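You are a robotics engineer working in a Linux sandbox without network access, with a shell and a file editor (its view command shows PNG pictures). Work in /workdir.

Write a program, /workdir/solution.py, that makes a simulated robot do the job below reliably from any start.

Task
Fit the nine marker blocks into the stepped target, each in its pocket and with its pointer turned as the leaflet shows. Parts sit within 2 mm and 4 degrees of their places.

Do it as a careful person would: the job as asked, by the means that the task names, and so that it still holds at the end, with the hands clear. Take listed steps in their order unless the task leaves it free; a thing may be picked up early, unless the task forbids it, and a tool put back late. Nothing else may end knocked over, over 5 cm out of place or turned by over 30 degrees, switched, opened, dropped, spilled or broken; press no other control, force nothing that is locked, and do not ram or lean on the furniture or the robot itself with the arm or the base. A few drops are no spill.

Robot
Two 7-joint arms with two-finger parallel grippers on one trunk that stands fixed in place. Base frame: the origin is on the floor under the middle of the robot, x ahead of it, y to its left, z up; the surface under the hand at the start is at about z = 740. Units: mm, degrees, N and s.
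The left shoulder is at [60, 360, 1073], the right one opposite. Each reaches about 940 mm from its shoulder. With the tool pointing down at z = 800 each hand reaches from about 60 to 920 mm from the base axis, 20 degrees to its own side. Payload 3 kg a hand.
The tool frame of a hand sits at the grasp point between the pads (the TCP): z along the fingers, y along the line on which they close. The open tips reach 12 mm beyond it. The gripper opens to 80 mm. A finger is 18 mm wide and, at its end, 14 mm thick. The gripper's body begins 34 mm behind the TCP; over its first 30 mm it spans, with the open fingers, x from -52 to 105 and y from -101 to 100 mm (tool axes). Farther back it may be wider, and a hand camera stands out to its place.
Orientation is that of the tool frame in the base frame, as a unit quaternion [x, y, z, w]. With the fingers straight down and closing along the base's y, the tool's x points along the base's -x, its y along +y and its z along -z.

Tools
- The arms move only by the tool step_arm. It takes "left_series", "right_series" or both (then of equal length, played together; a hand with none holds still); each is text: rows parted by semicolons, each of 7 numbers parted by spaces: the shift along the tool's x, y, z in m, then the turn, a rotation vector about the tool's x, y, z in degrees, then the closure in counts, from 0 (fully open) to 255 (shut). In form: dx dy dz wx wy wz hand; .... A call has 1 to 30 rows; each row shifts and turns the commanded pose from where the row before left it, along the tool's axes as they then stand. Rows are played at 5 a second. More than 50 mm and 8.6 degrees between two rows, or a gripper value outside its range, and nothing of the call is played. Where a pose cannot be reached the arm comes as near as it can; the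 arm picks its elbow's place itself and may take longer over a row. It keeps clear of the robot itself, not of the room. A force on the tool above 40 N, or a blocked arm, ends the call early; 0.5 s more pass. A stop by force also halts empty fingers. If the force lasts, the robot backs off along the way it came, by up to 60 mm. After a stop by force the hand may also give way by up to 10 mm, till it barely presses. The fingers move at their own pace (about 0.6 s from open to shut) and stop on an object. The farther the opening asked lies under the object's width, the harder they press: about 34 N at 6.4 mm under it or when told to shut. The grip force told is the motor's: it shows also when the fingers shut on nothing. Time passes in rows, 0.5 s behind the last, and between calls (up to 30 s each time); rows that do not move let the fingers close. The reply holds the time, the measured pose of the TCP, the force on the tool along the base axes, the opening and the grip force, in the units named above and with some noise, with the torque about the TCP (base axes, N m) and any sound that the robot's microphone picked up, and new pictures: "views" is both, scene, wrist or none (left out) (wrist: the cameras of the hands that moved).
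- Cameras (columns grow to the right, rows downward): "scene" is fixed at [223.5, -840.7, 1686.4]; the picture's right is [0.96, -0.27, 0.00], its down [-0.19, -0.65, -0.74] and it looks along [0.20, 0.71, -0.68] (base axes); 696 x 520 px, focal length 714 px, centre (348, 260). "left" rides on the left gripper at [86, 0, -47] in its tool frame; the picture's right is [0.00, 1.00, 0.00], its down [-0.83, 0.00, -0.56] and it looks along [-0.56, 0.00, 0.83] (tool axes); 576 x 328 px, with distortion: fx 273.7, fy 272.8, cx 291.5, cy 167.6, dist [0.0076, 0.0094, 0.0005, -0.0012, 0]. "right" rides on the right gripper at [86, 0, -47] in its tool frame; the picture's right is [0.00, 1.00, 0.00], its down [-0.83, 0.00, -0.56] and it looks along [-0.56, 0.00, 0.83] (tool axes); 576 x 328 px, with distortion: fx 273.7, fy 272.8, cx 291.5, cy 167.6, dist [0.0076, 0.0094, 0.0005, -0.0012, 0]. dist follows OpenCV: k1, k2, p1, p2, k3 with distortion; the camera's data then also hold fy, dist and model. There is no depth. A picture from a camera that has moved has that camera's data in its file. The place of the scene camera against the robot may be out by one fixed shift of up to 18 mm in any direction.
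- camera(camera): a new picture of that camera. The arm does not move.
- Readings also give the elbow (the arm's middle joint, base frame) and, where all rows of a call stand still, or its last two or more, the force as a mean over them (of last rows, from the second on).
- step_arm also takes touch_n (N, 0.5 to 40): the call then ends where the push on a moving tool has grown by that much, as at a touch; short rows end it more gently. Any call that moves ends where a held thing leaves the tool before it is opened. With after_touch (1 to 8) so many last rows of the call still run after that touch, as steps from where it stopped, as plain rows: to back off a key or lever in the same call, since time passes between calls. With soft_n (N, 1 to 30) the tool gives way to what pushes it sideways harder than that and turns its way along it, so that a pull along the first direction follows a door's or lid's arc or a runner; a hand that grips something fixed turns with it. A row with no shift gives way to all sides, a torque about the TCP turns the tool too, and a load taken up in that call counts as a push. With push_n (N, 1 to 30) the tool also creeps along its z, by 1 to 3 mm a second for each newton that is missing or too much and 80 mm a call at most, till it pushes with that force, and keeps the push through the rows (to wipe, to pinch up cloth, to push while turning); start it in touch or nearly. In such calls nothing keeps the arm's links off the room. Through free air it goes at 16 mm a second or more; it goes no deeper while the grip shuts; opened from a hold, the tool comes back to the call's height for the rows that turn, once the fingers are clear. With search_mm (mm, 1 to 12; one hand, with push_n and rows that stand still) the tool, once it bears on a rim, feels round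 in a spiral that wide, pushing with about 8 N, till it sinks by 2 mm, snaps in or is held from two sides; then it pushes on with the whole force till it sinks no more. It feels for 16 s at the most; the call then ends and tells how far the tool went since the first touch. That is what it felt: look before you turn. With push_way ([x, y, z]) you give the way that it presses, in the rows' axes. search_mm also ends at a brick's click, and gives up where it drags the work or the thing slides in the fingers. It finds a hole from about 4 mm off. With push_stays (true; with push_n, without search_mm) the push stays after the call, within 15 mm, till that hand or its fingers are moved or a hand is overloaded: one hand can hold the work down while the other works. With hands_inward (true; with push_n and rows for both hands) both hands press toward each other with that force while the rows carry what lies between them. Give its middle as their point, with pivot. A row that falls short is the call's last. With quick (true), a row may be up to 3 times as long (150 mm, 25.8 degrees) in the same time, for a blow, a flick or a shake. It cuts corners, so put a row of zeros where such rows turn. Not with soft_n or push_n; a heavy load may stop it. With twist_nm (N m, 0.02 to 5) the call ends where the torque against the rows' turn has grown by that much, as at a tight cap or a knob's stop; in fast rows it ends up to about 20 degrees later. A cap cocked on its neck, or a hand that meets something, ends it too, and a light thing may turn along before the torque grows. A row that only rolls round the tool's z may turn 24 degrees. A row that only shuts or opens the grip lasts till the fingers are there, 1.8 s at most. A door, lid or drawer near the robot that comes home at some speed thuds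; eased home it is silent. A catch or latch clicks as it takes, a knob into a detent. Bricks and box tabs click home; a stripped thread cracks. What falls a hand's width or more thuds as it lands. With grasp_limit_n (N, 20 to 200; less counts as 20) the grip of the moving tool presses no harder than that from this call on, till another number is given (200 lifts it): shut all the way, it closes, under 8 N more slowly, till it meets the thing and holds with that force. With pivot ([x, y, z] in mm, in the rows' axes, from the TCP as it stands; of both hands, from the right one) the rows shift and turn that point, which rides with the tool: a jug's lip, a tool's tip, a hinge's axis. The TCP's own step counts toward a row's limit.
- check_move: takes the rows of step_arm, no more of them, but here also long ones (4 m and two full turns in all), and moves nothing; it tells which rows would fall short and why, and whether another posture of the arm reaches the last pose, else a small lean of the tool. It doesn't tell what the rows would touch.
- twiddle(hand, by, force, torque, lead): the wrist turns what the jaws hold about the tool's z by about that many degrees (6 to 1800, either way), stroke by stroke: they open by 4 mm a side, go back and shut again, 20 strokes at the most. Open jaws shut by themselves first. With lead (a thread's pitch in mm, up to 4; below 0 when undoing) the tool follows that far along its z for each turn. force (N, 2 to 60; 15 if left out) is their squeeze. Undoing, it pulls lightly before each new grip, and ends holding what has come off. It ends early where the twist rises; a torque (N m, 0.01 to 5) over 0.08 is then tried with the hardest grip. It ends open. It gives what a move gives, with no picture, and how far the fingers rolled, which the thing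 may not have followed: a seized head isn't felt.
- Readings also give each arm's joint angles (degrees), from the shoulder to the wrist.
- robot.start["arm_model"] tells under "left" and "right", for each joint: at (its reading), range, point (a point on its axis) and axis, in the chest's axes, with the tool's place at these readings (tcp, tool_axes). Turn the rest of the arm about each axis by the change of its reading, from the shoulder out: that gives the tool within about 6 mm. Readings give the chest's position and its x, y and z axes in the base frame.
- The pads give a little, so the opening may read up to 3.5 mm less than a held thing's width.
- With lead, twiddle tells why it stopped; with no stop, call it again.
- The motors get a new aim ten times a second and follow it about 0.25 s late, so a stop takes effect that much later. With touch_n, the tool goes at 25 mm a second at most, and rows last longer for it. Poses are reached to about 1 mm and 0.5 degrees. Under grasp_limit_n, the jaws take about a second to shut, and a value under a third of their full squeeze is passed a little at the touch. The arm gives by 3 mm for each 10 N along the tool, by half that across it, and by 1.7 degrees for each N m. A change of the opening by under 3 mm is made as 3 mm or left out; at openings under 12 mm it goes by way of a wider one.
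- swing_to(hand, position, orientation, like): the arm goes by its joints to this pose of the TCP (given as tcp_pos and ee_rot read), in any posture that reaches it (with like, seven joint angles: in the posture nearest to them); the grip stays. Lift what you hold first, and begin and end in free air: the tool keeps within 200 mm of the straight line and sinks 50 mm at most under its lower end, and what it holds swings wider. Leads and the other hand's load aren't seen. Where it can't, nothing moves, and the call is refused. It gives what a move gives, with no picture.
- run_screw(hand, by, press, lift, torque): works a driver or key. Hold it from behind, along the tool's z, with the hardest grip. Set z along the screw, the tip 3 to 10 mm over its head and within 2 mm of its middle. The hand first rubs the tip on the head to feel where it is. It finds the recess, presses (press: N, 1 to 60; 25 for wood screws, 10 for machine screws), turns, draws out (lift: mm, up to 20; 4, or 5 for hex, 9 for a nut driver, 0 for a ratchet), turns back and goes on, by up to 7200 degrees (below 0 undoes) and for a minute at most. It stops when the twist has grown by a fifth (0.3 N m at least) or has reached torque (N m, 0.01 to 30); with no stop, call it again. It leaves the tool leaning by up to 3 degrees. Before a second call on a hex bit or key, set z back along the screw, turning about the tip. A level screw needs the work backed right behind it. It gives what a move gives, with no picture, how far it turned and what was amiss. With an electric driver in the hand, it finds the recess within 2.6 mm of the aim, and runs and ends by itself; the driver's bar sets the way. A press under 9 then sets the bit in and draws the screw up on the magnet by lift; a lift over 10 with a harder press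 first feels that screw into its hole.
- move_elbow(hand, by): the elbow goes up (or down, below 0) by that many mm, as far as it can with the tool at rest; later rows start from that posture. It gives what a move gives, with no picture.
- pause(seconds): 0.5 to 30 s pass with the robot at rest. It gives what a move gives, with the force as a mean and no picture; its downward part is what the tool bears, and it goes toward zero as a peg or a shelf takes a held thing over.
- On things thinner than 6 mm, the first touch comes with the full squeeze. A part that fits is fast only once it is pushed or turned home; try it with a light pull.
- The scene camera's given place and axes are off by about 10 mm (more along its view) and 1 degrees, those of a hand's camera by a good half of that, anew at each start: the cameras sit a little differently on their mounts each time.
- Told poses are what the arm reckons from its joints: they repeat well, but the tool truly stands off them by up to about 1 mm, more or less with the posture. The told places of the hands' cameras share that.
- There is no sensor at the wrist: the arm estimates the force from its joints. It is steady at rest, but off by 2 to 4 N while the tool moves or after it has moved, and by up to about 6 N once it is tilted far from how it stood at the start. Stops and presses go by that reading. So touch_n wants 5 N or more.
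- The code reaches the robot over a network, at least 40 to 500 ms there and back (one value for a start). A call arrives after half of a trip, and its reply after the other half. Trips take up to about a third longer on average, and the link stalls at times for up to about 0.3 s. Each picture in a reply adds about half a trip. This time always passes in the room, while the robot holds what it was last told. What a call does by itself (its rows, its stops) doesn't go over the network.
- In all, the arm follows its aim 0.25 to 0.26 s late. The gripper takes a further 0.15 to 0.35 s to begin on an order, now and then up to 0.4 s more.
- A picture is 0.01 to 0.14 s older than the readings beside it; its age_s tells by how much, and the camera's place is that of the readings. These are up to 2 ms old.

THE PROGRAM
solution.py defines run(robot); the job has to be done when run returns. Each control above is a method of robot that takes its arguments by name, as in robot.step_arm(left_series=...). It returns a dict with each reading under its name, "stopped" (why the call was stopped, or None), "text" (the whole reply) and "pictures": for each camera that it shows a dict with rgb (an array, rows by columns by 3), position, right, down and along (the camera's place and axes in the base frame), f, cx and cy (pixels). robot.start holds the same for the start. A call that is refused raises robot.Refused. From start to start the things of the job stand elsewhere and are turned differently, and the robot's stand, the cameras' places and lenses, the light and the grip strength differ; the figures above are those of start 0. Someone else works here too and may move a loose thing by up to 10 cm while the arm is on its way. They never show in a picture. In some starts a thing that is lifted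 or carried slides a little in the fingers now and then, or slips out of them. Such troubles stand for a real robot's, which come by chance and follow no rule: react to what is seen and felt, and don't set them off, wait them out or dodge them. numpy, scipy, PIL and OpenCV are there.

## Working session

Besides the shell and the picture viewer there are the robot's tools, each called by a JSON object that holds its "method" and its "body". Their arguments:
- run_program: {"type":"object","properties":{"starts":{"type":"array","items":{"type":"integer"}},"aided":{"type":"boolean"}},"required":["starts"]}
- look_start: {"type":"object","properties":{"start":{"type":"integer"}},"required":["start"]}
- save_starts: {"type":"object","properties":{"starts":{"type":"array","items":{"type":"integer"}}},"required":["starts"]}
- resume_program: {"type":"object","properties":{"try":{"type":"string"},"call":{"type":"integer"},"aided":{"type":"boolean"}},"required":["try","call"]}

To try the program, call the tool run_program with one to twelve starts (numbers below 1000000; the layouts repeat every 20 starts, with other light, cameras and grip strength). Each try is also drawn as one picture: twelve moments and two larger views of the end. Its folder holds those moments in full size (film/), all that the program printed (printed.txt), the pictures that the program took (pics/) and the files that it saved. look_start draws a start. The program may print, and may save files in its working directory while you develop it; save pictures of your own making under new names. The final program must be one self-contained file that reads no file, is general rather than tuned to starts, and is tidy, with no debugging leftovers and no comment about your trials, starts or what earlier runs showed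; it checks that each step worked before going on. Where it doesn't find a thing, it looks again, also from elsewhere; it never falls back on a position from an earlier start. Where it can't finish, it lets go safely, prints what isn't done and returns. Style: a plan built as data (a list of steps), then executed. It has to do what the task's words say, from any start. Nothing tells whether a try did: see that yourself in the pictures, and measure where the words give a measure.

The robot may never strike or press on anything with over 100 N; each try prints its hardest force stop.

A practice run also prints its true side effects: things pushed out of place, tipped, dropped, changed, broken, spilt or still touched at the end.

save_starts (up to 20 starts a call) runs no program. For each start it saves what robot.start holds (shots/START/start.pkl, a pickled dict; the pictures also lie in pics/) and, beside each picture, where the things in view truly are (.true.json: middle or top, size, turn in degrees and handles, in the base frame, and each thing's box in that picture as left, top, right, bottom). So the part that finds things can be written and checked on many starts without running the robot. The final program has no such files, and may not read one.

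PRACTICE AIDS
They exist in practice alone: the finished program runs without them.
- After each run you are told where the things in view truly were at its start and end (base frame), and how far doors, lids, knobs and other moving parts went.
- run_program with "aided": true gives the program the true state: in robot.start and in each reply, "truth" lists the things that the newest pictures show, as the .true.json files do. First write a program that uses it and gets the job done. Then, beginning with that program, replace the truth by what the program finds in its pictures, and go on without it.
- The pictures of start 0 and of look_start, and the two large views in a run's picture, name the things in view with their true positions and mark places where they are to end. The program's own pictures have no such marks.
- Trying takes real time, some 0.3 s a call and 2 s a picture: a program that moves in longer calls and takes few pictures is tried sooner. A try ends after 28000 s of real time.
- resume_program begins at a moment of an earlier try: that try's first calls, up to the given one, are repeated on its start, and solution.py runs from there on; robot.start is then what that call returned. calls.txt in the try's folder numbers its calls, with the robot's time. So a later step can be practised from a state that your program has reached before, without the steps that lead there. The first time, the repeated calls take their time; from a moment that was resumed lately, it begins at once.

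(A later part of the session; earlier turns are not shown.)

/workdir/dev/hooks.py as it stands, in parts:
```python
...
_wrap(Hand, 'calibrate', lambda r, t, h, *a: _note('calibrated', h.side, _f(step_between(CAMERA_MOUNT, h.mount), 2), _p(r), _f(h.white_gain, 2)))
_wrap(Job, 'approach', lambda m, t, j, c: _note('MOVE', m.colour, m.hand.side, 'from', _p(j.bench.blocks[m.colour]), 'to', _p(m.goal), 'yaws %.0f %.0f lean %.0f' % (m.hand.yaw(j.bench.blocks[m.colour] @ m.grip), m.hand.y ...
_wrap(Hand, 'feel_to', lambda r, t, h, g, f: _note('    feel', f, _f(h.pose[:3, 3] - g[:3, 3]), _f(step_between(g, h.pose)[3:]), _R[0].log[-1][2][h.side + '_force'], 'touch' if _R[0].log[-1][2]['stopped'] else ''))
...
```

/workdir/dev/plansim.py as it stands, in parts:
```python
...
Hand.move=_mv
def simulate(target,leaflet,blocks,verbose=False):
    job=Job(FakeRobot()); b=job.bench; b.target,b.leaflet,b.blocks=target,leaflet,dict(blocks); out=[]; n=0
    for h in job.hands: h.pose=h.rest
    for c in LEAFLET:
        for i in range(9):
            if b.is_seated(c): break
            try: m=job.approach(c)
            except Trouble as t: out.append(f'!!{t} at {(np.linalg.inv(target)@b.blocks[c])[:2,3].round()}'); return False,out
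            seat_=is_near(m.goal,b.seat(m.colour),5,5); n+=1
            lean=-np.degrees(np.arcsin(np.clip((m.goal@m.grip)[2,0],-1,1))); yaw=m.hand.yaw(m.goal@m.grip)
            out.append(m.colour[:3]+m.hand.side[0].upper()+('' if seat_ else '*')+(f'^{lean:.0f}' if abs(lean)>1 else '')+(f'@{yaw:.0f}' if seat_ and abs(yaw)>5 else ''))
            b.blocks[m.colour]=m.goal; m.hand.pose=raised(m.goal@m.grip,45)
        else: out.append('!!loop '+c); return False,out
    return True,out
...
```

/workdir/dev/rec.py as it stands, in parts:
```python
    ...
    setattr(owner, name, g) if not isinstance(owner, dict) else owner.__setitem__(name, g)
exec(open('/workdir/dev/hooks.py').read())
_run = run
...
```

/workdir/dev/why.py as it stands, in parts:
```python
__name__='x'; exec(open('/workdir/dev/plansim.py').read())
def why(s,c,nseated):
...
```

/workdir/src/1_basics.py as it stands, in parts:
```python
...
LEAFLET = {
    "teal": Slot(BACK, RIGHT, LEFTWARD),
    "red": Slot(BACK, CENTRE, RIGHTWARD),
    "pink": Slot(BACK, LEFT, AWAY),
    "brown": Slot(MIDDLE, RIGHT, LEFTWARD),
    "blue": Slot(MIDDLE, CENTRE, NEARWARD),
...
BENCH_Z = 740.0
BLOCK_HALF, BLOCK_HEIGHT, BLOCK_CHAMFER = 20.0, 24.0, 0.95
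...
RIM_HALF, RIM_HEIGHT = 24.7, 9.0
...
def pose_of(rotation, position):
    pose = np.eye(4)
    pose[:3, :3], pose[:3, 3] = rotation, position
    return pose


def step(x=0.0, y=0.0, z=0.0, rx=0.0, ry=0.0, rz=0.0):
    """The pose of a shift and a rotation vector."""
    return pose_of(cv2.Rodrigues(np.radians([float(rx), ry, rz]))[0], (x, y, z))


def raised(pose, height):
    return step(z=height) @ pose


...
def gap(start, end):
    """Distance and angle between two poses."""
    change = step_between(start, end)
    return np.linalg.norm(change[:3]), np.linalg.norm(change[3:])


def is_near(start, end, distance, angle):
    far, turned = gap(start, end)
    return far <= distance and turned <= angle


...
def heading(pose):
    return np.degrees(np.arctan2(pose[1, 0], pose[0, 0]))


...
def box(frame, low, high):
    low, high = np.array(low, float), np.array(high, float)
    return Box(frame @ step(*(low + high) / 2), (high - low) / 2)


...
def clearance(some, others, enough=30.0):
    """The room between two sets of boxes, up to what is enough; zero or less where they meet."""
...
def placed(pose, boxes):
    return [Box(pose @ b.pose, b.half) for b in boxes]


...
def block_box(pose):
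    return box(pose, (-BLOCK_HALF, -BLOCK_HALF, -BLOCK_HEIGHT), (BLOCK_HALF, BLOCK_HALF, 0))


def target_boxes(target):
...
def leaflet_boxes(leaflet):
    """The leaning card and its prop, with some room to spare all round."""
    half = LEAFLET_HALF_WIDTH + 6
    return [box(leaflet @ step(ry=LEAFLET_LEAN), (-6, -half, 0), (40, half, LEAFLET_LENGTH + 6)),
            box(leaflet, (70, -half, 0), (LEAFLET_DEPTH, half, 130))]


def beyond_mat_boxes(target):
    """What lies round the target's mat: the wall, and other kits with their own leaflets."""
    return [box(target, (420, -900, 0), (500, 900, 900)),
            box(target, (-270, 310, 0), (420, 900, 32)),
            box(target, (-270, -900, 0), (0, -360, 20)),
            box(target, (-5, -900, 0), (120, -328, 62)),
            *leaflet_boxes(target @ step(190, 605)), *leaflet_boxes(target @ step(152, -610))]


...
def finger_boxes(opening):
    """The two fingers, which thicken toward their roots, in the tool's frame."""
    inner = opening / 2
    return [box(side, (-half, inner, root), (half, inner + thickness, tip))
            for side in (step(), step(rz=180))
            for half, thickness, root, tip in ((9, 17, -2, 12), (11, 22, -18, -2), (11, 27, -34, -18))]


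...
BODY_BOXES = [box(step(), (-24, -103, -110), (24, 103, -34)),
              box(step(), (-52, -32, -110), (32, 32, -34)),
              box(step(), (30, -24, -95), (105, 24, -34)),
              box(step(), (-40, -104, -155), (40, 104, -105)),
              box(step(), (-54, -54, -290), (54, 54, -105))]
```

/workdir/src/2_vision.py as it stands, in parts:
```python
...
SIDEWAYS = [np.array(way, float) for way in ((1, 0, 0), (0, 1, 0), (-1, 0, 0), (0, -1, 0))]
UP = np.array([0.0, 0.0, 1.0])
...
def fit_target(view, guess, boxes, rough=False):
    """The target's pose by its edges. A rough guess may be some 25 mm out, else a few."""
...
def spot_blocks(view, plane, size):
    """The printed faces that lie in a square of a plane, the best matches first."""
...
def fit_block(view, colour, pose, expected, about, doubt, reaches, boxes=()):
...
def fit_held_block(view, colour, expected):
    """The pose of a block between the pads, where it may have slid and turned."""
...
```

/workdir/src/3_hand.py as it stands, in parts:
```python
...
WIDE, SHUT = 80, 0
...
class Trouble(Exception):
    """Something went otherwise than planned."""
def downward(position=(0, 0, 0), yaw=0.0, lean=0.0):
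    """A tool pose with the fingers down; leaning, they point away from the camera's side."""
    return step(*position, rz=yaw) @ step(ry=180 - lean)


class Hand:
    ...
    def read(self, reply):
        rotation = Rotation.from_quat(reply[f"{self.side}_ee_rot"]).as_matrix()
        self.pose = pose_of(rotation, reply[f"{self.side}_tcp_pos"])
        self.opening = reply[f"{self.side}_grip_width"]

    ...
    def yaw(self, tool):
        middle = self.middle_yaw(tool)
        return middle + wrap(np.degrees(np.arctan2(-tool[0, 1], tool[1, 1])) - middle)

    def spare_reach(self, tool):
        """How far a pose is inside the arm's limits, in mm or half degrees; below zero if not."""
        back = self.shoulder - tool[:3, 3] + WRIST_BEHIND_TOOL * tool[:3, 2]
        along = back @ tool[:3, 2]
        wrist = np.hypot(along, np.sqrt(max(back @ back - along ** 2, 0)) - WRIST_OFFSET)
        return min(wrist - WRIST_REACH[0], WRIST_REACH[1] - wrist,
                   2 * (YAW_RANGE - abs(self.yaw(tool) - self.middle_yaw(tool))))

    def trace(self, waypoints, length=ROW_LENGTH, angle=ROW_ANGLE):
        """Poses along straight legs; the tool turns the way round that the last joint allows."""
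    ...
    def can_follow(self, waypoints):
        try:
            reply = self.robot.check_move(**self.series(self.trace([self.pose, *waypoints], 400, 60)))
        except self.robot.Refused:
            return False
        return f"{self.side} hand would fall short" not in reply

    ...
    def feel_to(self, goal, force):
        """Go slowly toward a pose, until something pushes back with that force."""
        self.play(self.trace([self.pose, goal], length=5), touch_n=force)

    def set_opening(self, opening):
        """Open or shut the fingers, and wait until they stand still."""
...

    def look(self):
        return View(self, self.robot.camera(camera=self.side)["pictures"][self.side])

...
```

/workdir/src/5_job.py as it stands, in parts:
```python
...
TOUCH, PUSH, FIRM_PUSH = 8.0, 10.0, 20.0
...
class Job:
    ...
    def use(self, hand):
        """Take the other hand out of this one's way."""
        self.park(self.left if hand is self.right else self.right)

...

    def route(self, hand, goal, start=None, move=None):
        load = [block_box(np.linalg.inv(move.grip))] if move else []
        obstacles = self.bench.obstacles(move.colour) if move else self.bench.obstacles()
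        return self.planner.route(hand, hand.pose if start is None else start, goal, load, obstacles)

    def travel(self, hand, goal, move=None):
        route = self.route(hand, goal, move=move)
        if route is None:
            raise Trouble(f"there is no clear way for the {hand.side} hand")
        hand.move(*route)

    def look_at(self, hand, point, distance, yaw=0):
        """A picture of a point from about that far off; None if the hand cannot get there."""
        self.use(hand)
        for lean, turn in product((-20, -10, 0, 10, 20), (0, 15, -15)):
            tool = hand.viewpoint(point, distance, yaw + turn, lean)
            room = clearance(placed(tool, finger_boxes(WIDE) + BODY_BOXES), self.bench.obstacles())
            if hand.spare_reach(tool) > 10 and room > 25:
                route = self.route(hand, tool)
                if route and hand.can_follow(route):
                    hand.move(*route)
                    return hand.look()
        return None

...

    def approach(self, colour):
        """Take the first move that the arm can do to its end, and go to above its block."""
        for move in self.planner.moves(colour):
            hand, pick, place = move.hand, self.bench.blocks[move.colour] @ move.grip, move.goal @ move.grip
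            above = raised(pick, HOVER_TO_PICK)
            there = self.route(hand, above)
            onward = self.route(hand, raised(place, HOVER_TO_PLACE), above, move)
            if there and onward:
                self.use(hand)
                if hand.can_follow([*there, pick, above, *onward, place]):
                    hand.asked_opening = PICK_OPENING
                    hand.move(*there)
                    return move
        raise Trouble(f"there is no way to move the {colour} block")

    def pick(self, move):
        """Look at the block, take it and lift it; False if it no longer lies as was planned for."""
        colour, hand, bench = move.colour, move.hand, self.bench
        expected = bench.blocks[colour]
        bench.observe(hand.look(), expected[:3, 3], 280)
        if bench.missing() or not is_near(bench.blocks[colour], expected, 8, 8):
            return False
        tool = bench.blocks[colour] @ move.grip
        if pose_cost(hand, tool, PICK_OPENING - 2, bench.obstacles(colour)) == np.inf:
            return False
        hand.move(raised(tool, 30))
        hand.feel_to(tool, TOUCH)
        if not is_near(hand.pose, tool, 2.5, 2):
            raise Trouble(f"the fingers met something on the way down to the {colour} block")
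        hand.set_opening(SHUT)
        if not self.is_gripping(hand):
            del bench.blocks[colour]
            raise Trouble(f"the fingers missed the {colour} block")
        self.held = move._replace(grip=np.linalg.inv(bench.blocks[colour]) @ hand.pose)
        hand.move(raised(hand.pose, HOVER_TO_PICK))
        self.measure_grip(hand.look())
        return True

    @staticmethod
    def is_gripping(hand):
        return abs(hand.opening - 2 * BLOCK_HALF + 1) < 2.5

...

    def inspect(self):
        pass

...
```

```bash
cd /workdir; python - <<'EOF'
p='src/1_basics.py'; s=open(p).read()
s=s.replace("box(target, (-270, 310, 0), (420, 900, 32))","box(target, (-100, 316, 0), (55, 900, 30))").replace("(120, -328, 62)","(120, -331, 59)")
open(p,'w').write(s)
EOF
cat > src/4_planner.py <<'EOF'

# ---------------------------------------------------------------------------------------------
# What is known of the bench
# ---------------------------------------------------------------------------------------------

class Bench:
    def __init__(self):
        self.target = self.leaflet = None
        self.blocks = {}

    def seat(self, colour):
        return self.target @ seat(colour)

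    def is_seated(self, colour):
        return colour in self.blocks and is_near(self.blocks[colour], self.seat(colour), 2.5, 4)

    def missing(self):
        return [colour for colour in LEAFLET if colour not in self.blocks]

    def loose(self):
        return [colour for colour in self.blocks if not self.is_seated(colour)]

    def block_boxes(self, *without):
        return [block_box(pose) for colour, pose in self.blocks.items() if colour not in without]

    def fixtures(self):
        boxes = [box(step(z=BENCH_Z), (0, -900, -50), (1500, 900, 0))]
        if self.target is not None:
            boxes += target_boxes(self.target) + beyond_mat_boxes(self.target)
        if self.leaflet is not None:
            boxes += leaflet_boxes(self.leaflet)
        return boxes

    def obstacles(self, *without):
        return self.fixtures() + self.block_boxes(*without)

    def observe(self, view, centre, size):
        """Bring the blocks up to date with a picture; new ones are sought round the centre."""
        confirmed = set()
        for colour, pose in list(self.blocks.items()):
            fit = self.refit(view, colour, pose)
            if fit.points >= 60 and fit.support > 0.75:
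                self.blocks[colour] = fit.pose
                confirmed.add(colour)
            elif fit.points >= 30 and fit.support < 0.4:
                del self.blocks[colour]
        self.discover(view, centre, size, confirmed)

    def discover(self, view, centre, size, known):
        plane = step(*centre[:2], BENCH_Z + BLOCK_HEIGHT)
        known = set(known)
        for colour, pose, match in spot_blocks(view, plane, size):
            if match > 0.68 and colour not in known:
                fit = self.refit(view, colour, pose)
                if fit.points >= 40 and fit.support > 0.6:
                    self.blocks[colour] = fit.pose
                    known.add(colour)

    def refit(self, view, colour, pose):
        """A resting block's pose by its edges, from a pose that is a few mm out."""
        level = step(*pose[:3, 3], rz=heading(pose))
        if abs(pose[2, 3] - BENCH_Z - BLOCK_HEIGHT) < 4:
            level[2, 3] = BENCH_Z + BLOCK_HEIGHT
        pixels_a_mm = view.focal[0] / np.linalg.norm(view.eye - pose[:3, 3])
        reaches = np.clip(np.array([2.0, 1.5, 1.0, 0.7]) * pixels_a_mm, 1.5, 6)
        return fit_block(view, colour, pose, level, level, (5, 5, 1, 2, 2, 5), reaches,
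                         self.obstacles(colour))


# ---------------------------------------------------------------------------------------------
# Choosing grips, moves and routes
# ---------------------------------------------------------------------------------------------

PICK_OPENING, RELEASE_OPENING = 50, 47
HOVER_TO_PICK, HOVER_TO_PLACE = 60.0, 45.0
FINGER_ROOM, BODY_ROOM, TRAVEL_ROOM = (2.0, 8.0), (4.0, 15.0), (3.0, 15.0)  # least and ample
LEANS = (0, 8, -8, 15, -15, 22, -22, 30, -30)
MAT_SPOTS = list(product(range(-210, 50, 35), range(-210, 211, 35)))

# In a cramped place the hand keeps off the block's middle: along its sides, upward, or sideways,
# so that one finger pushes the block to the other as they shut.
OFFSETS = sorted(product((0, -9, 9), (0, -7, 7, -15, 15), (0, 4)), key=np.linalg.norm)

# `tool` is the tool's pose in the block's frame once the fingers are shut on it.
Grip = namedtuple("Grip", "hand tool sideways")
Move = namedtuple("Move", "colour grip goal")


def approach_pose(block, grip):
    return block @ grip.tool @ step(y=grip.sideways)


def approach_opening(grip):
    return PICK_OPENING + 2 * abs(grip.sideways)


def grips(hands, block, offsets):
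    """(awkwardness, grip) with the pads on two opposite sides and their tips at the middle."""
    for (along, sideways, above), across, lean in product(offsets, SIDEWAYS, LEANS):
        if abs(block[2, :3] @ across) < 0.5:
            up = max((way for way in (*SIDEWAYS, UP, -UP) if way @ across == 0),
                     key=lambda way: block[2, :3] @ way)
            centre = pose_of(np.c_[np.cross(across, up), across, up], (0, 0, -BLOCK_HEIGHT / 2))
            slant = np.sin(np.radians(lean))
            tips = downward((along + 5 * slant, 0, above + 9 * abs(slant)), lean=lean)
            awkward = 0.8 * abs(lean) + 2 * abs(along) + 2 * abs(sideways) + (4 + abs(lean)) * above
            for hand in hands:
                yield awkward, Grip(hand, centre @ tips @ step(z=-12), sideways)


def pose_cost(hand, tool, opening, obstacles):
    """How awkward it is to come down to a tool pose from above; infinite if it cannot be done."""
    reach = min(hand.spare_reach(tool), hand.spare_reach(raised(tool, HOVER_TO_PICK)))
    if reach < 0:
        return np.inf
    cost = 0.4 * max(0, 50 - reach) + 0.05 * abs(hand.yaw(tool))
    for shape, (least, ample) in ((BODY_BOXES, BODY_ROOM), (finger_boxes(opening), FINGER_ROOM)):
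        sweep = [part for height in (0, 40) for part in placed(raised(tool, height), shape)]
        room = clearance(sweep, obstacles, ample)
        if room < least:
            return np.inf
        cost += 25 * (ample - room) / (ample - least)
    return cost


def pick_cost(block, grip, obstacles):
    tool = approach_pose(block, grip)
    if grip.sideways and clearance([block_box(raised(tool @ np.linalg.inv(grip.tool), 4))], obstacles) < 2:
        return np.inf
    return pose_cost(grip.hand, tool, approach_opening(grip), obstacles)


def ranked(options):
    """The possible ones of these (cost, option) pairs, the cheapest first."""
    return sorted((pair for pair in options if pair[0] < np.inf), key=lambda pair: pair[0])


def letting_go(held, goal, obstacles):
    """Of these (cost, grip) pairs, those with which a block can be let go at a goal."""
    return ranked((cost + pose_cost(grip.hand, goal @ grip.tool, RELEASE_OPENING, obstacles), grip)
                  for cost, grip in held)


class Planner:
    def __init__(self, hands, bench):
        self.hands, self.bench = hands, bench

    def holds(self, block, obstacles):
        """The ways to take hold of a block; grips off its middle only where others are tight."""
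        found = []
        for offsets in (OFFSETS[:1], OFFSETS[1:]):
            found = ranked(found + [(awkward + pick_cost(block, grip, obstacles), grip)
                                    for awkward, grip in grips(self.hands, block, offsets)])
            if found and found[0][0] < 45:
                break
        return found

    def at_its_turn(self, colour):
        """The fixed things and the seated blocks as they will be when this block's turn comes."""
        earlier = list(LEAFLET)[:list(LEAFLET).index(colour)]
        return self.bench.fixtures() + [block_box(self.bench.seat(other)) for other in earlier]

    def moves(self, colour):
        """Moves that bring a block nearer to its seat, the best first."""
        bench = self.bench
        block, goal, obstacles = bench.blocks[colour], bench.seat(colour), bench.obstacles(colour)
        for other in bench.loose():
            if other != colour and self.must_make_way(other, colour):
                yield from self.moves_aside(other)
        held = self.holds(block, obstacles)
        if clearance([block_box(raised(goal, 15))], obstacles) > 2:
            yield from (Move(colour, grip, goal) for _, grip in letting_go(held, goal, obstacles)[:6])
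        yield from self.moves_aside(colour, held)
        for _, grip in self.holds(block, bench.obstacles(*bench.loose()))[:1]:
            for other in bench.loose():
                if other != colour and pick_cost(block, grip, [block_box(bench.blocks[other])]) == np.inf:
                    yield from self.moves_aside(other)

    def must_make_way(self, other, colour):
        """Whether a loose block lies on another's seat, or would be shut in once that is taken."""
        block, seated = self.bench.blocks[other], block_box(self.bench.seat(colour))
        if clearance([block_box(block)], [seated], 130) >= 130:
            return False
        if clearance([block_box(block)], [seated]) < 12:
            return True
        then = self.at_its_turn(colour) + [seated]
        return not any(awkward + pick_cost(block, grip, then) < 60
                       for awkward, grip in grips(self.hands, block, OFFSETS[:1]))

    def moves_aside(self, colour, held=None):
        """Moves to a free spot on the mat from which the block can go straight to its seat."""
        obstacles, later = self.bench.obstacles(colour), self.at_its_turn(colour)
        if held is None:
            held = self.holds(self.bench.blocks[colour], obstacles)
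        onward = letting_go(grips(self.hands, step(), OFFSETS[:1]), self.bench.seat(colour), later)
        found = []
        for spot, turn in product(self.free_spots(colour)[:12] if held else [], range(0, 360, 30)):
            goal = spot @ step(rz=turn)
            again = min((cost + pick_cost(goal, grip, obstacles + later) for cost, grip in onward[:4]),
                        default=np.inf)
            if again < np.inf:
                found += [(cost + again, Move(colour, grip, goal))
                          for cost, grip in letting_go(held[:8], goal, obstacles)[:1]]
            if len(found) > 15:
                break
        return [move for _, move in ranked(found)[:6]]

    def free_spots(self, colour):
        """Places on the mat with room round them: the roomiest, and of those the nearest, first."""
        bench, rated = self.bench, []
        others = bench.obstacles(colour)[1:]
        for x, y in MAT_SPOTS:
            spot = bench.target @ step(x, y, BLOCK_HEIGHT)
            room = clearance([block_box(spot)], others, 60)
            if room > 25:
                rated.append((0.03 * gap(spot, bench.blocks[colour])[0] - room, spot))
        return [spot for _, spot in ranked(rated)]

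    @staticmethod
    def route(hand, start, goal, shape, obstacles):
        """Waypoints up, across and down that keep a shape clear; None if there are none."""
        lowest = max(start[2, 3], goal[2, 3])
        best, (most, ample) = None, TRAVEL_ROOM
        for rise, retreat in sorted(product((0, 25, 50, 90, 150, 230), (0, 70, 140, 220)), key=sum):
            first, last = (raised(end, lowest + rise - end[2, 3]) for end in (start, goal))
            crossing = [first, last]
            if retreat:
                turning_point = (first[:3, 3] + last[:3, 3]) / 2
                turning_point[0] = min(first[0, 3], last[0, 3]) - retreat + 70
                crossing[1:1] = [pose_of(end[:3, :3], turning_point) for end in (first, last)]
            poses = hand.trace([start, *crossing, goal], 20, 8)
            if min(map(hand.spare_reach, poses)) < min(0, hand.spare_reach(start)):
                continue
            sweep = [part for pose in poses for part in placed(pose, shape)]
            room = clearance(sweep, obstacles, ample)
            if room > most + 1:
                best, most = [*crossing, goal], room
            if room >= ample:
                break
        if best is None:
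            return None
        return [end for before, end in zip([start, *best], best)
                if end is goal or not is_near(before, end, 2, 1)]
EOF
python - <<'EOF'
p='/workdir/src/4_planner.py'; s=open(p).read()
s=s.replace("poses = hand.trace([start, *crossing, goal], 20, 8)","poses = hand.trace(crossing, 20, 8)")
open(p,'w').write(s)
p='/workdir/src/5_job.py'; s=open(p).read()
old=s[s.index("    def route(self"):s.index("    def look_at")]
new='''    def route(self, hand, goal, start=None, move=None):
        shape, obstacles = finger_boxes(WIDE) + BODY_BOXES, self.bench.obstacles()
        if move:
            shape = finger_boxes(PICK_OPENING) + BODY_BOXES + [block_box(np.linalg.inv(move.grip.tool))]
            obstacles = self.bench.obstacles(move.colour)
        return self.planner.route(hand, hand.pose if start is None else start, goal, shape, obstacles)

    def travel(self, hand, goal, move=None):
        route = self.route(hand, goal, move=move)
        if route is None:
            raise Trouble(f"there is no clear way for the {hand.side} hand")
        hand.move(*route)

'''
s=s.replace(old,new)
old=s[s.index("    def approach(self"):s.index("    def inspect")]
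new='''    def approach(self, colour):
        """Take the first move that the arm can do to its end, and go to above its block."""
        for move in self.planner.moves(colour):
            hand, place = move.grip.hand, move.goal @ move.grip.tool
            pick = approach_pose(self.bench.blocks[move.colour], move.grip)
            above = raised(pick, HOVER_TO_PICK)
            there = self.route(hand, above)
            onward = self.route(hand, raised(place, HOVER_TO_PLACE), above, move)
            if there and onward:
                self.use(hand)
                if hand.can_follow([*there, pick, above, *onward, place]):
                    hand.asked_opening = approach_opening(move.grip)
                    hand.move(*there)
                    return move
        raise Trouble(f"there is no way to move the {colour} block")

    def pick(self, move):
        """Look at the block, take it and lift it; False if it no longer lies as was planned for."""
        colour, hand, bench = move.colour, move.grip.hand, self.bench
        expected = bench.blocks[colour]
        bench.observe(hand.look(), expected[:3, 3], 280)
        if bench.missing() or not is_near(bench.blocks[colour], expected, 8, 8):
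            return False
        if pick_cost(bench.blocks[colour], move.grip, bench.obstacles(colour)) == np.inf:
            return False
        tool = approach_pose(bench.blocks[colour], move.grip)
        hand.move(raised(tool, 30))
        hand.feel_to(tool, TOUCH)
        if not is_near(hand.pose, tool, 2.5, 2):
            raise Trouble(f"the fingers met something on the way down to the {colour} block")
        self.held = move
        hand.set_opening(SHUT)
        if not hand.is_gripping():
            raise Trouble(f"the fingers missed the {colour} block")
        hand.move(raised(hand.pose, HOVER_TO_PICK))
        self.measure_grip(hand.look())
        return True

    def measure_grip(self, view):
        """See how the held block sits in the fingers; returns its pose."""
        colour, grip, _ = self.held
        fit = fit_held_block(view, colour, view.tool @ np.linalg.inv(grip.tool))
        if not grip.hand.is_gripping() or fit.support < 0.6:
            raise Trouble(f"the {colour} block is not in the fingers as it should be")
        self.held = self.held._replace(grip=grip._replace(tool=np.linalg.inv(fit.pose) @ view.tool))
        return fit.pose

    def place(self):
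        colour, grip, goal = self.held
        hand, bench = grip.hand, self.bench
        to_seat = is_near(goal, bench.seat(colour), 5, 5)
        self.travel(hand, raised(goal @ grip.tool, HOVER_TO_PLACE), self.held)
        for _ in range(4):
            view = hand.look()
            block = self.measure_grip(view)
            if to_seat:
                goal = self.seat_in(view, colour, [block_box(block)])
            tool = goal @ self.held.grip.tool
            if self.lower(hand, tool):
                break
            hand.move(raised(tool, HOVER_TO_PLACE))
        else:
            raise Trouble(f"the {colour} block does not go down")
        hand.set_opening(RELEASE_OPENING)
        self.held, bench.blocks[colour] = None, goal
        hand.move(raised(hand.pose, HOVER_TO_PLACE))
        bench.observe(hand.look(), goal[:3, 3], 200)

    def seat_in(self, view, colour, boxes):
        """A block's seat, from the target as this picture shows it."""
        fit = fit_target(view, self.bench.target, boxes + self.bench.block_boxes(colour))
        return (fit.pose if fit.support > 0.5 else self.bench.target) @ seat(colour)

    @staticmethod
    def lower(hand, tool):
        """Set the held block down; False if it comes to rest above its goal."""
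        hand.feel_to(raised(tool, RIM_HEIGHT + 5), TOUCH)
        if not is_near(hand.pose, raised(tool, RIM_HEIGHT + 5), 0.5, 0.5):
            hand.feel_to(raised(tool, RIM_HEIGHT + 3), TOUCH)
        for force in (PUSH, FIRM_PUSH):
            hand.feel_to(raised(tool, -3), force)
            height = hand.pose[2, 3] - tool[2, 3]
            if height < 2.5 or height > RIM_HEIGHT - 2:
                break
        return height < 4 and hand.is_gripping()

    def recover(self):
        """After trouble: set down what is held, open the fingers and rise."""
        if self.held:
            colour, grip, _ = self.held
            if grip.hand.is_gripping():
                self.set_aside()
            else:
                del self.bench.blocks[colour]
            self.held = None
            grip.hand.set_opening(PICK_OPENING)
        for hand in self.hands:
            if hand.pose[2, 3] < BENCH_Z + 80:
                hand.move(raised(hand.pose, HOVER_TO_PICK))

    def set_aside(self):
        colour, grip, _ = self.held
        for move in self.planner.moves_aside(colour, [(0, grip)]):
            tool = move.goal @ grip.tool
            self.travel(grip.hand, raised(tool, HOVER_TO_PLACE), self.held)
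            grip.hand.feel_to(raised(tool, -15), TOUCH)
            self.bench.blocks[colour] = move.goal
            return

'''
s=s.replace(old,new); open(p,'w').write(s)
p='/workdir/src/3_hand.py'; s=open(p).read()
s=s.replace('''    def look(self):''','''    def is_gripping(self):
        """Whether the fingers are shut on something as wide as a block."""
        return self.asked_opening == SHUT and abs(self.opening - 2 * BLOCK_HALF + 1) < 2.5

    def look(self):''')
open(p,'w').write(s)
p='/workdir/dev/plansim.py'; s=open(p).read()
s=s.replace("(m.goal@m.grip)","(m.goal@m.grip.tool)").replace("m.goal@m.grip,45","m.goal@m.grip.tool,45").replace("m.hand","m.grip.hand").replace("else ''))\n","else '')+off(m))\n")
s=s.replace("def simulate","def off(m):\n    tip=(m.grip.tool@step(z=12))[:3,3]; return (f'~{m.grip.sideways}' if m.grip.sideways else '')+('+' if np.hypot(*tip[:2])>5 else '')\ndef simulate")
open(p,'w').write(s)
p='/workdir/dev/hooks.py'; s=open(p).read()
s=s.replace("m.hand","m.grip.hand").replace("@ m.grip)","@ m.grip.tool)").replace("m.grip[2, 0]","m.grip.tool[2, 0]").replace("'' if is_near(m.goal","_f((m.grip.tool @ step(z=12))[:3, 3], 0), m.grip.sideways, '' if is_near(m.goal")
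open(p,'w').write(s)
EOF
python dev/plansim.py
```

```text
0 True teaR@90 redR pinR broL*^-15 broR@180 bluR yelR purL oraL^15 greR 0.7s
1 True teaR redL pinL broL bluR yelR*^15 yelR purR oraL greR 0.7s
2 True teaR@90 redR pinL broL bluL yelR purL oraR greR*^15 greR 0.7s
3 True teaR^15@90 redL@-90 pinR broL^-15 bluR purL*^22 yelL purL oraR greR 0.7s
4 True teaL redL^-8@-90 pinL broL bluR yelR purL^-8 oraL^-15 greL* greL 1.0s
5 True teaR^8@90 redL^8 pinL^8 broL^15 bluL yelR^15 purL oraL* oraL greR* greR 0.8s
6 True purL*~-15 teaL redL pinR broL*^15 broL bluR yelR purL oraL greL 1.9s
7 True teaR redL@-90 pinL broR bluL yelR purL oraL greR^-8@180 0.5s
8 True teaR redR^8 pinL@-90 broR bluR yelR purL oraL*^22 oraL greR 0.6s
9 True teaR redL pinL@-90 broL bluL yelL purR oraL*^-15 oraL greL 0.6s
10 True teaR redL pinR@90 broL bluR yelL purR^-8@180 oraL^8 greL 0.5s
11 True teaL redR pinL* pinL broR bluR^8 yelR*^22 yelR purL* purR oraL greR 1.0s
12 True teaR^8 redL@-90 pinL broL bluR yelR purR oraR greR 0.4s
13 True teaR^-22@180 redL^-22@-180 pinL^15 broL^8 bluL^8 yelL@-180 purL oraL greR* greL^15 0.6s
14 True teaL@-90 redR pinL@-180 broL@-180 bluL yelL purL oraR greL 0.5s
15 True teaL pinR*+ redR@180 pinR broL@-180 bluL^-8 yelL purL^-8@-180 oraL greR^-8@180 1.6s
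16 True teaR redL pinL^-15 broL bluL yelL purL^-30@-180 oraL greR*^-8 greR 0.7s
17 True teaR@90 redR pinR broR@180 bluL yelL purL oraL^-15 greR 0.5s
18 True teaL@-90 redR@90 pinR@90 broR bluL yelL purR oraL greR 0.5s
19 True teaR^-22 redR@90 pinL broL* broR bluL@-180 yelR@180 purR oraL greR 0.7s
```

```bash
cd /workdir && cat src/1_basics.py
```

```text
"""Fit the nine marker blocks into the stepped target, as its leaflet shows.

Lengths are in mm, angles in degrees; a pose is a 4 x 4 matrix.
  Target frame:  on the bench under the middle pocket, x up the steps, y to the left.
  Block frame:   in the middle of the printed face, x along the pointer, z out of that face.
  Leaflet frame: on the bench in the middle of the leaflet's front foot, x to its back.
"""
from collections import namedtuple
from functools import lru_cache
from itertools import product

import cv2
import numpy as np
from scipy.ndimage import map_coordinates, maximum_filter
from scipy.optimize import least_squares
from scipy.spatial.transform import Rotation

# ---------------------------------------------------------------------------------------------
# The kit
# ---------------------------------------------------------------------------------------------

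BACK, MIDDLE, FRONT = 1, 0, -1
LEFT, CENTRE, RIGHT = 1, 0, -1
AWAY, LEFTWARD, NEARWARD, RIGHTWARD = 0, 90, 180, -90

Slot = namedtuple("Slot", "row column pointer")

# The leaflet's view from above, in the order of its steps.
LEAFLET = {
    "teal": Slot(BACK, RIGHT, LEFTWARD),
    "red": Slot(BACK, CENTRE, RIGHTWARD),
    "pink": Slot(BACK, LEFT, AWAY),
    "brown": Slot(MIDDLE, RIGHT, LEFTWARD),
    "blue": Slot(MIDDLE, CENTRE, NEARWARD),
    "yellow": Slot(MIDDLE, LEFT, RIGHTWARD),
    "purple": Slot(FRONT, RIGHT, NEARWARD),
    "orange": Slot(FRONT, CENTRE, AWAY),
    "green": Slot(FRONT, LEFT, LEFTWARD),
}

WHITE, BLACK = (225, 225, 222), (48, 48, 48)
Artwork = namedtuple("Artwork", "body pointer code")

# Each block's colour, its pointer's colour and its marker's cells, read with the pointer up.
ARTWORK = {
    "teal": Artwork((55, 160, 160), WHITE, "01110 01001 01110 10000 01001"),
    "red": Artwork((200, 58, 55), WHITE, "10000 01001 01001 10111 01001"),
    "pink": Artwork((230, 145, 175), BLACK, "01110 10111 01001 01001 10111"),
    "brown": Artwork((128, 80, 48), WHITE, "10111 10000 01001 01110 10000"),
    "blue": Artwork((58, 115, 205), WHITE, "01001 01110 10000 10000 10111"),
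    "yellow": Artwork((232, 208, 70), BLACK, "01001 10111 10000 01110 01001"),
    "purple": Artwork((112, 70, 170), WHITE, "10111 01001 01110 10000 10111"),
    "orange": Artwork((230, 125, 48), WHITE, "10000 10111 01110 10000 01001"),
    "green": Artwork((58, 150, 78), WHITE, "10000 10000 10111 01001 01110"),
}

BENCH_Z = 740.0
BLOCK_HALF, BLOCK_HEIGHT, BLOCK_CHAMFER = 20.0, 24.0, 0.95
MARKER_CELL, MARKER_X = 3.0, -5.0
POINTER_BASE, POINTER_TIP = 9.0, 18.3
ROW_PITCH, COLUMN_PITCH = 56.0, 70.0
STEP_HALF_WIDTH, MIDDLE_STEP, STEP_RISE = 97.0, 28.0, 16.0
RIM_HALF, RIM_HEIGHT = 24.7, 9.0
LEAFLET_HALF_WIDTH, LEAFLET_LENGTH, LEAFLET_DEPTH, LEAFLET_LEAN = 210.0, 297.0, 193.0, 27.0


# ---------------------------------------------------------------------------------------------
# Poses and boxes
# ---------------------------------------------------------------------------------------------

def pose_of(rotation, position):
    pose = np.eye(4)
    pose[:3, :3], pose[:3, 3] = rotation, position
    return pose


def step(x=0.0, y=0.0, z=0.0, rx=0.0, ry=0.0, rz=0.0):
    """The pose of a shift and a rotation vector."""
    return pose_of(cv2.Rodrigues(np.radians([float(rx), ry, rz]))[0], (x, y, z))


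def raised(pose, height):
    return step(z=height) @ pose


def step_between(start, end):
    """The arguments of step() that lead from one pose to another, in the axes of the first."""
    change = np.linalg.inv(start) @ end
    return np.r_[change[:3, 3], Rotation.from_matrix(change[:3, :3]).as_rotvec(degrees=True)]


def gap(start, end):
    """Distance and angle between two poses."""
    change = step_between(start, end)
    return np.linalg.norm(change[:3]), np.linalg.norm(change[3:])


def is_near(start, end, distance, angle):
    far, turned = gap(start, end)
    return far <= distance and turned <= angle


def transform(pose, points):
    return points @ np.swapaxes(pose[..., :3, :3], -1, -2) + pose[..., None, :3, 3]


def heading(pose):
    return np.degrees(np.arctan2(pose[1, 0], pose[0, 0]))


def wrap(angle):
    return (angle + 180.0) % 360.0 - 180.0


def spread(limit, pitch):
    """Values that far apart from -limit to limit, with zero among them."""
    count = int(limit / pitch)
    return np.arange(-count, count + 1) * pitch


Box = namedtuple("Box", "pose half")


def box(frame, low, high):
    low, high = np.array(low, float), np.array(high, float)
    return Box(frame @ step(*(low + high) / 2), (high - low) / 2)


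def stacked(boxes):
    return np.array([b.pose for b in boxes]), np.array([b.half for b in boxes])


def hidden(points, eye, boxes):
    """Which points have a box between them and the eye."""
    poses, half = stacked(boxes)
    local, half = transform(np.linalg.inv(poses), np.vstack([points, eye])), half[:, None] - 0.2
    start, ray = local[:, :-1], local[:, -1:] - local[:, :-1] + 1e-9
    first, second = (-half - start) / ray, (half - start) / ray
    enters, leaves = np.minimum(first, second).max(2), np.maximum(first, second).min(2)
    return ((leaves > np.maximum(enters, 0)) & (enters < 1)).any(0)


def clearance(some, others, enough=30.0):
    """The room between two sets of boxes, up to what is enough; zero or less where they meet."""
    (poses, half), (other_poses, other_half) = stacked(some), stacked(others)
    relative = np.linalg.inv(other_poses) @ poses[:, None]
    extent = (np.abs(relative[..., :3, :3]) @ half[:, None, :, None])[..., 0]
    i, j = np.nonzero((np.abs(relative[..., :3, 3]) - extent - other_half).max(2) < enough)
    if len(i) == 0:
        return enough
    edges, offset = relative[i, j, :3, :3].swapaxes(1, 2), relative[i, j, :3, 3:]
    faces = np.broadcast_to(np.eye(3), edges.shape)
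    crossed = np.cross(edges[:, None], faces[:, :, None]).reshape(-1, 9, 3)
    axes = np.concatenate([faces, edges, crossed], 1)
    axes = axes / np.maximum(np.linalg.norm(axes, axis=2, keepdims=True), 1e-6)
    apart = (np.abs(axes @ offset) - np.abs(axes @ edges.swapaxes(1, 2)) @ half[i, :, None]
             - np.abs(axes) @ other_half[j, :, None])
    return min(enough, apart.max(1).min())


def placed(pose, boxes):
    return [Box(pose @ b.pose, b.half) for b in boxes]


def floor_height(row):
    return MIDDLE_STEP + row * STEP_RISE


def seat(colour):
    """Where a block belongs, in the target's frame."""
    row, column, pointer = LEAFLET[colour]
    return step(row * ROW_PITCH, column * COLUMN_PITCH, floor_height(row) + BLOCK_HEIGHT,
                rz=pointer)


def block_box(pose):
    return box(pose, (-BLOCK_HALF, -BLOCK_HALF, -BLOCK_HEIGHT), (BLOCK_HALF, BLOCK_HALF, 0))


def target_boxes(target):
    boxes = []
    for row in (FRONT, MIDDLE, BACK):
        floor = target @ step(row * ROW_PITCH, 0, floor_height(row))
        boxes.append(box(floor, (-ROW_PITCH / 2, -STEP_HALF_WIDTH, -floor_height(row)),
                         (ROW_PITCH / 2, STEP_HALF_WIDTH, 0)))
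        boxes += [box(floor @ step(y=column * COLUMN_PITCH), (-RIM_HALF, -RIM_HALF, 0),
                      (RIM_HALF, RIM_HALF, RIM_HEIGHT)) for column in (LEFT, CENTRE, RIGHT)]
    return boxes


def leaflet_boxes(leaflet):
    """The leaning card and its prop, with some room to spare all round."""
    half = LEAFLET_HALF_WIDTH + 6
    return [box(leaflet @ step(ry=LEAFLET_LEAN), (-6, -half, 0), (40, half, LEAFLET_LENGTH + 6)),
            box(leaflet, (70, -half, 0), (LEAFLET_DEPTH, half, 130))]


def beyond_mat_boxes(target):
    """What lies round the target's mat: the wall, and other kits with their own leaflets."""
    return [box(target, (420, -900, 0), (500, 900, 900)),
            box(target, (-100, 316, 0), (55, 900, 30)),
            box(target, (-270, -900, 0), (0, -360, 20)),
            box(target, (-5, -900, 0), (120, -331, 59)),
            *leaflet_boxes(target @ step(190, 605)), *leaflet_boxes(target @ step(152, -610))]


@lru_cache(None)
def finger_boxes(opening):
    """The two fingers, which thicken toward their roots, in the tool's frame."""
    inner = opening / 2
    return [box(side, (-half, inner, root), (half, inner + thickness, tip))
            for side in (step(), step(rz=180))
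            for half, thickness, root, tip in ((9, 17, -2, 12), (11, 22, -18, -2), (11, 27, -34, -18))]


# The gripper's body, its hub, its camera, the wrist's fittings and the wrist, in the tool's frame.
BODY_BOXES = [box(step(), (-24, -103, -110), (24, 103, -34)),
              box(step(), (-52, -32, -110), (32, 32, -34)),
              box(step(), (30, -24, -95), (105, 24, -34)),
              box(step(), (-40, -104, -155), (40, 104, -105)),
              box(step(), (-54, -54, -290), (54, 54, -105))]
```

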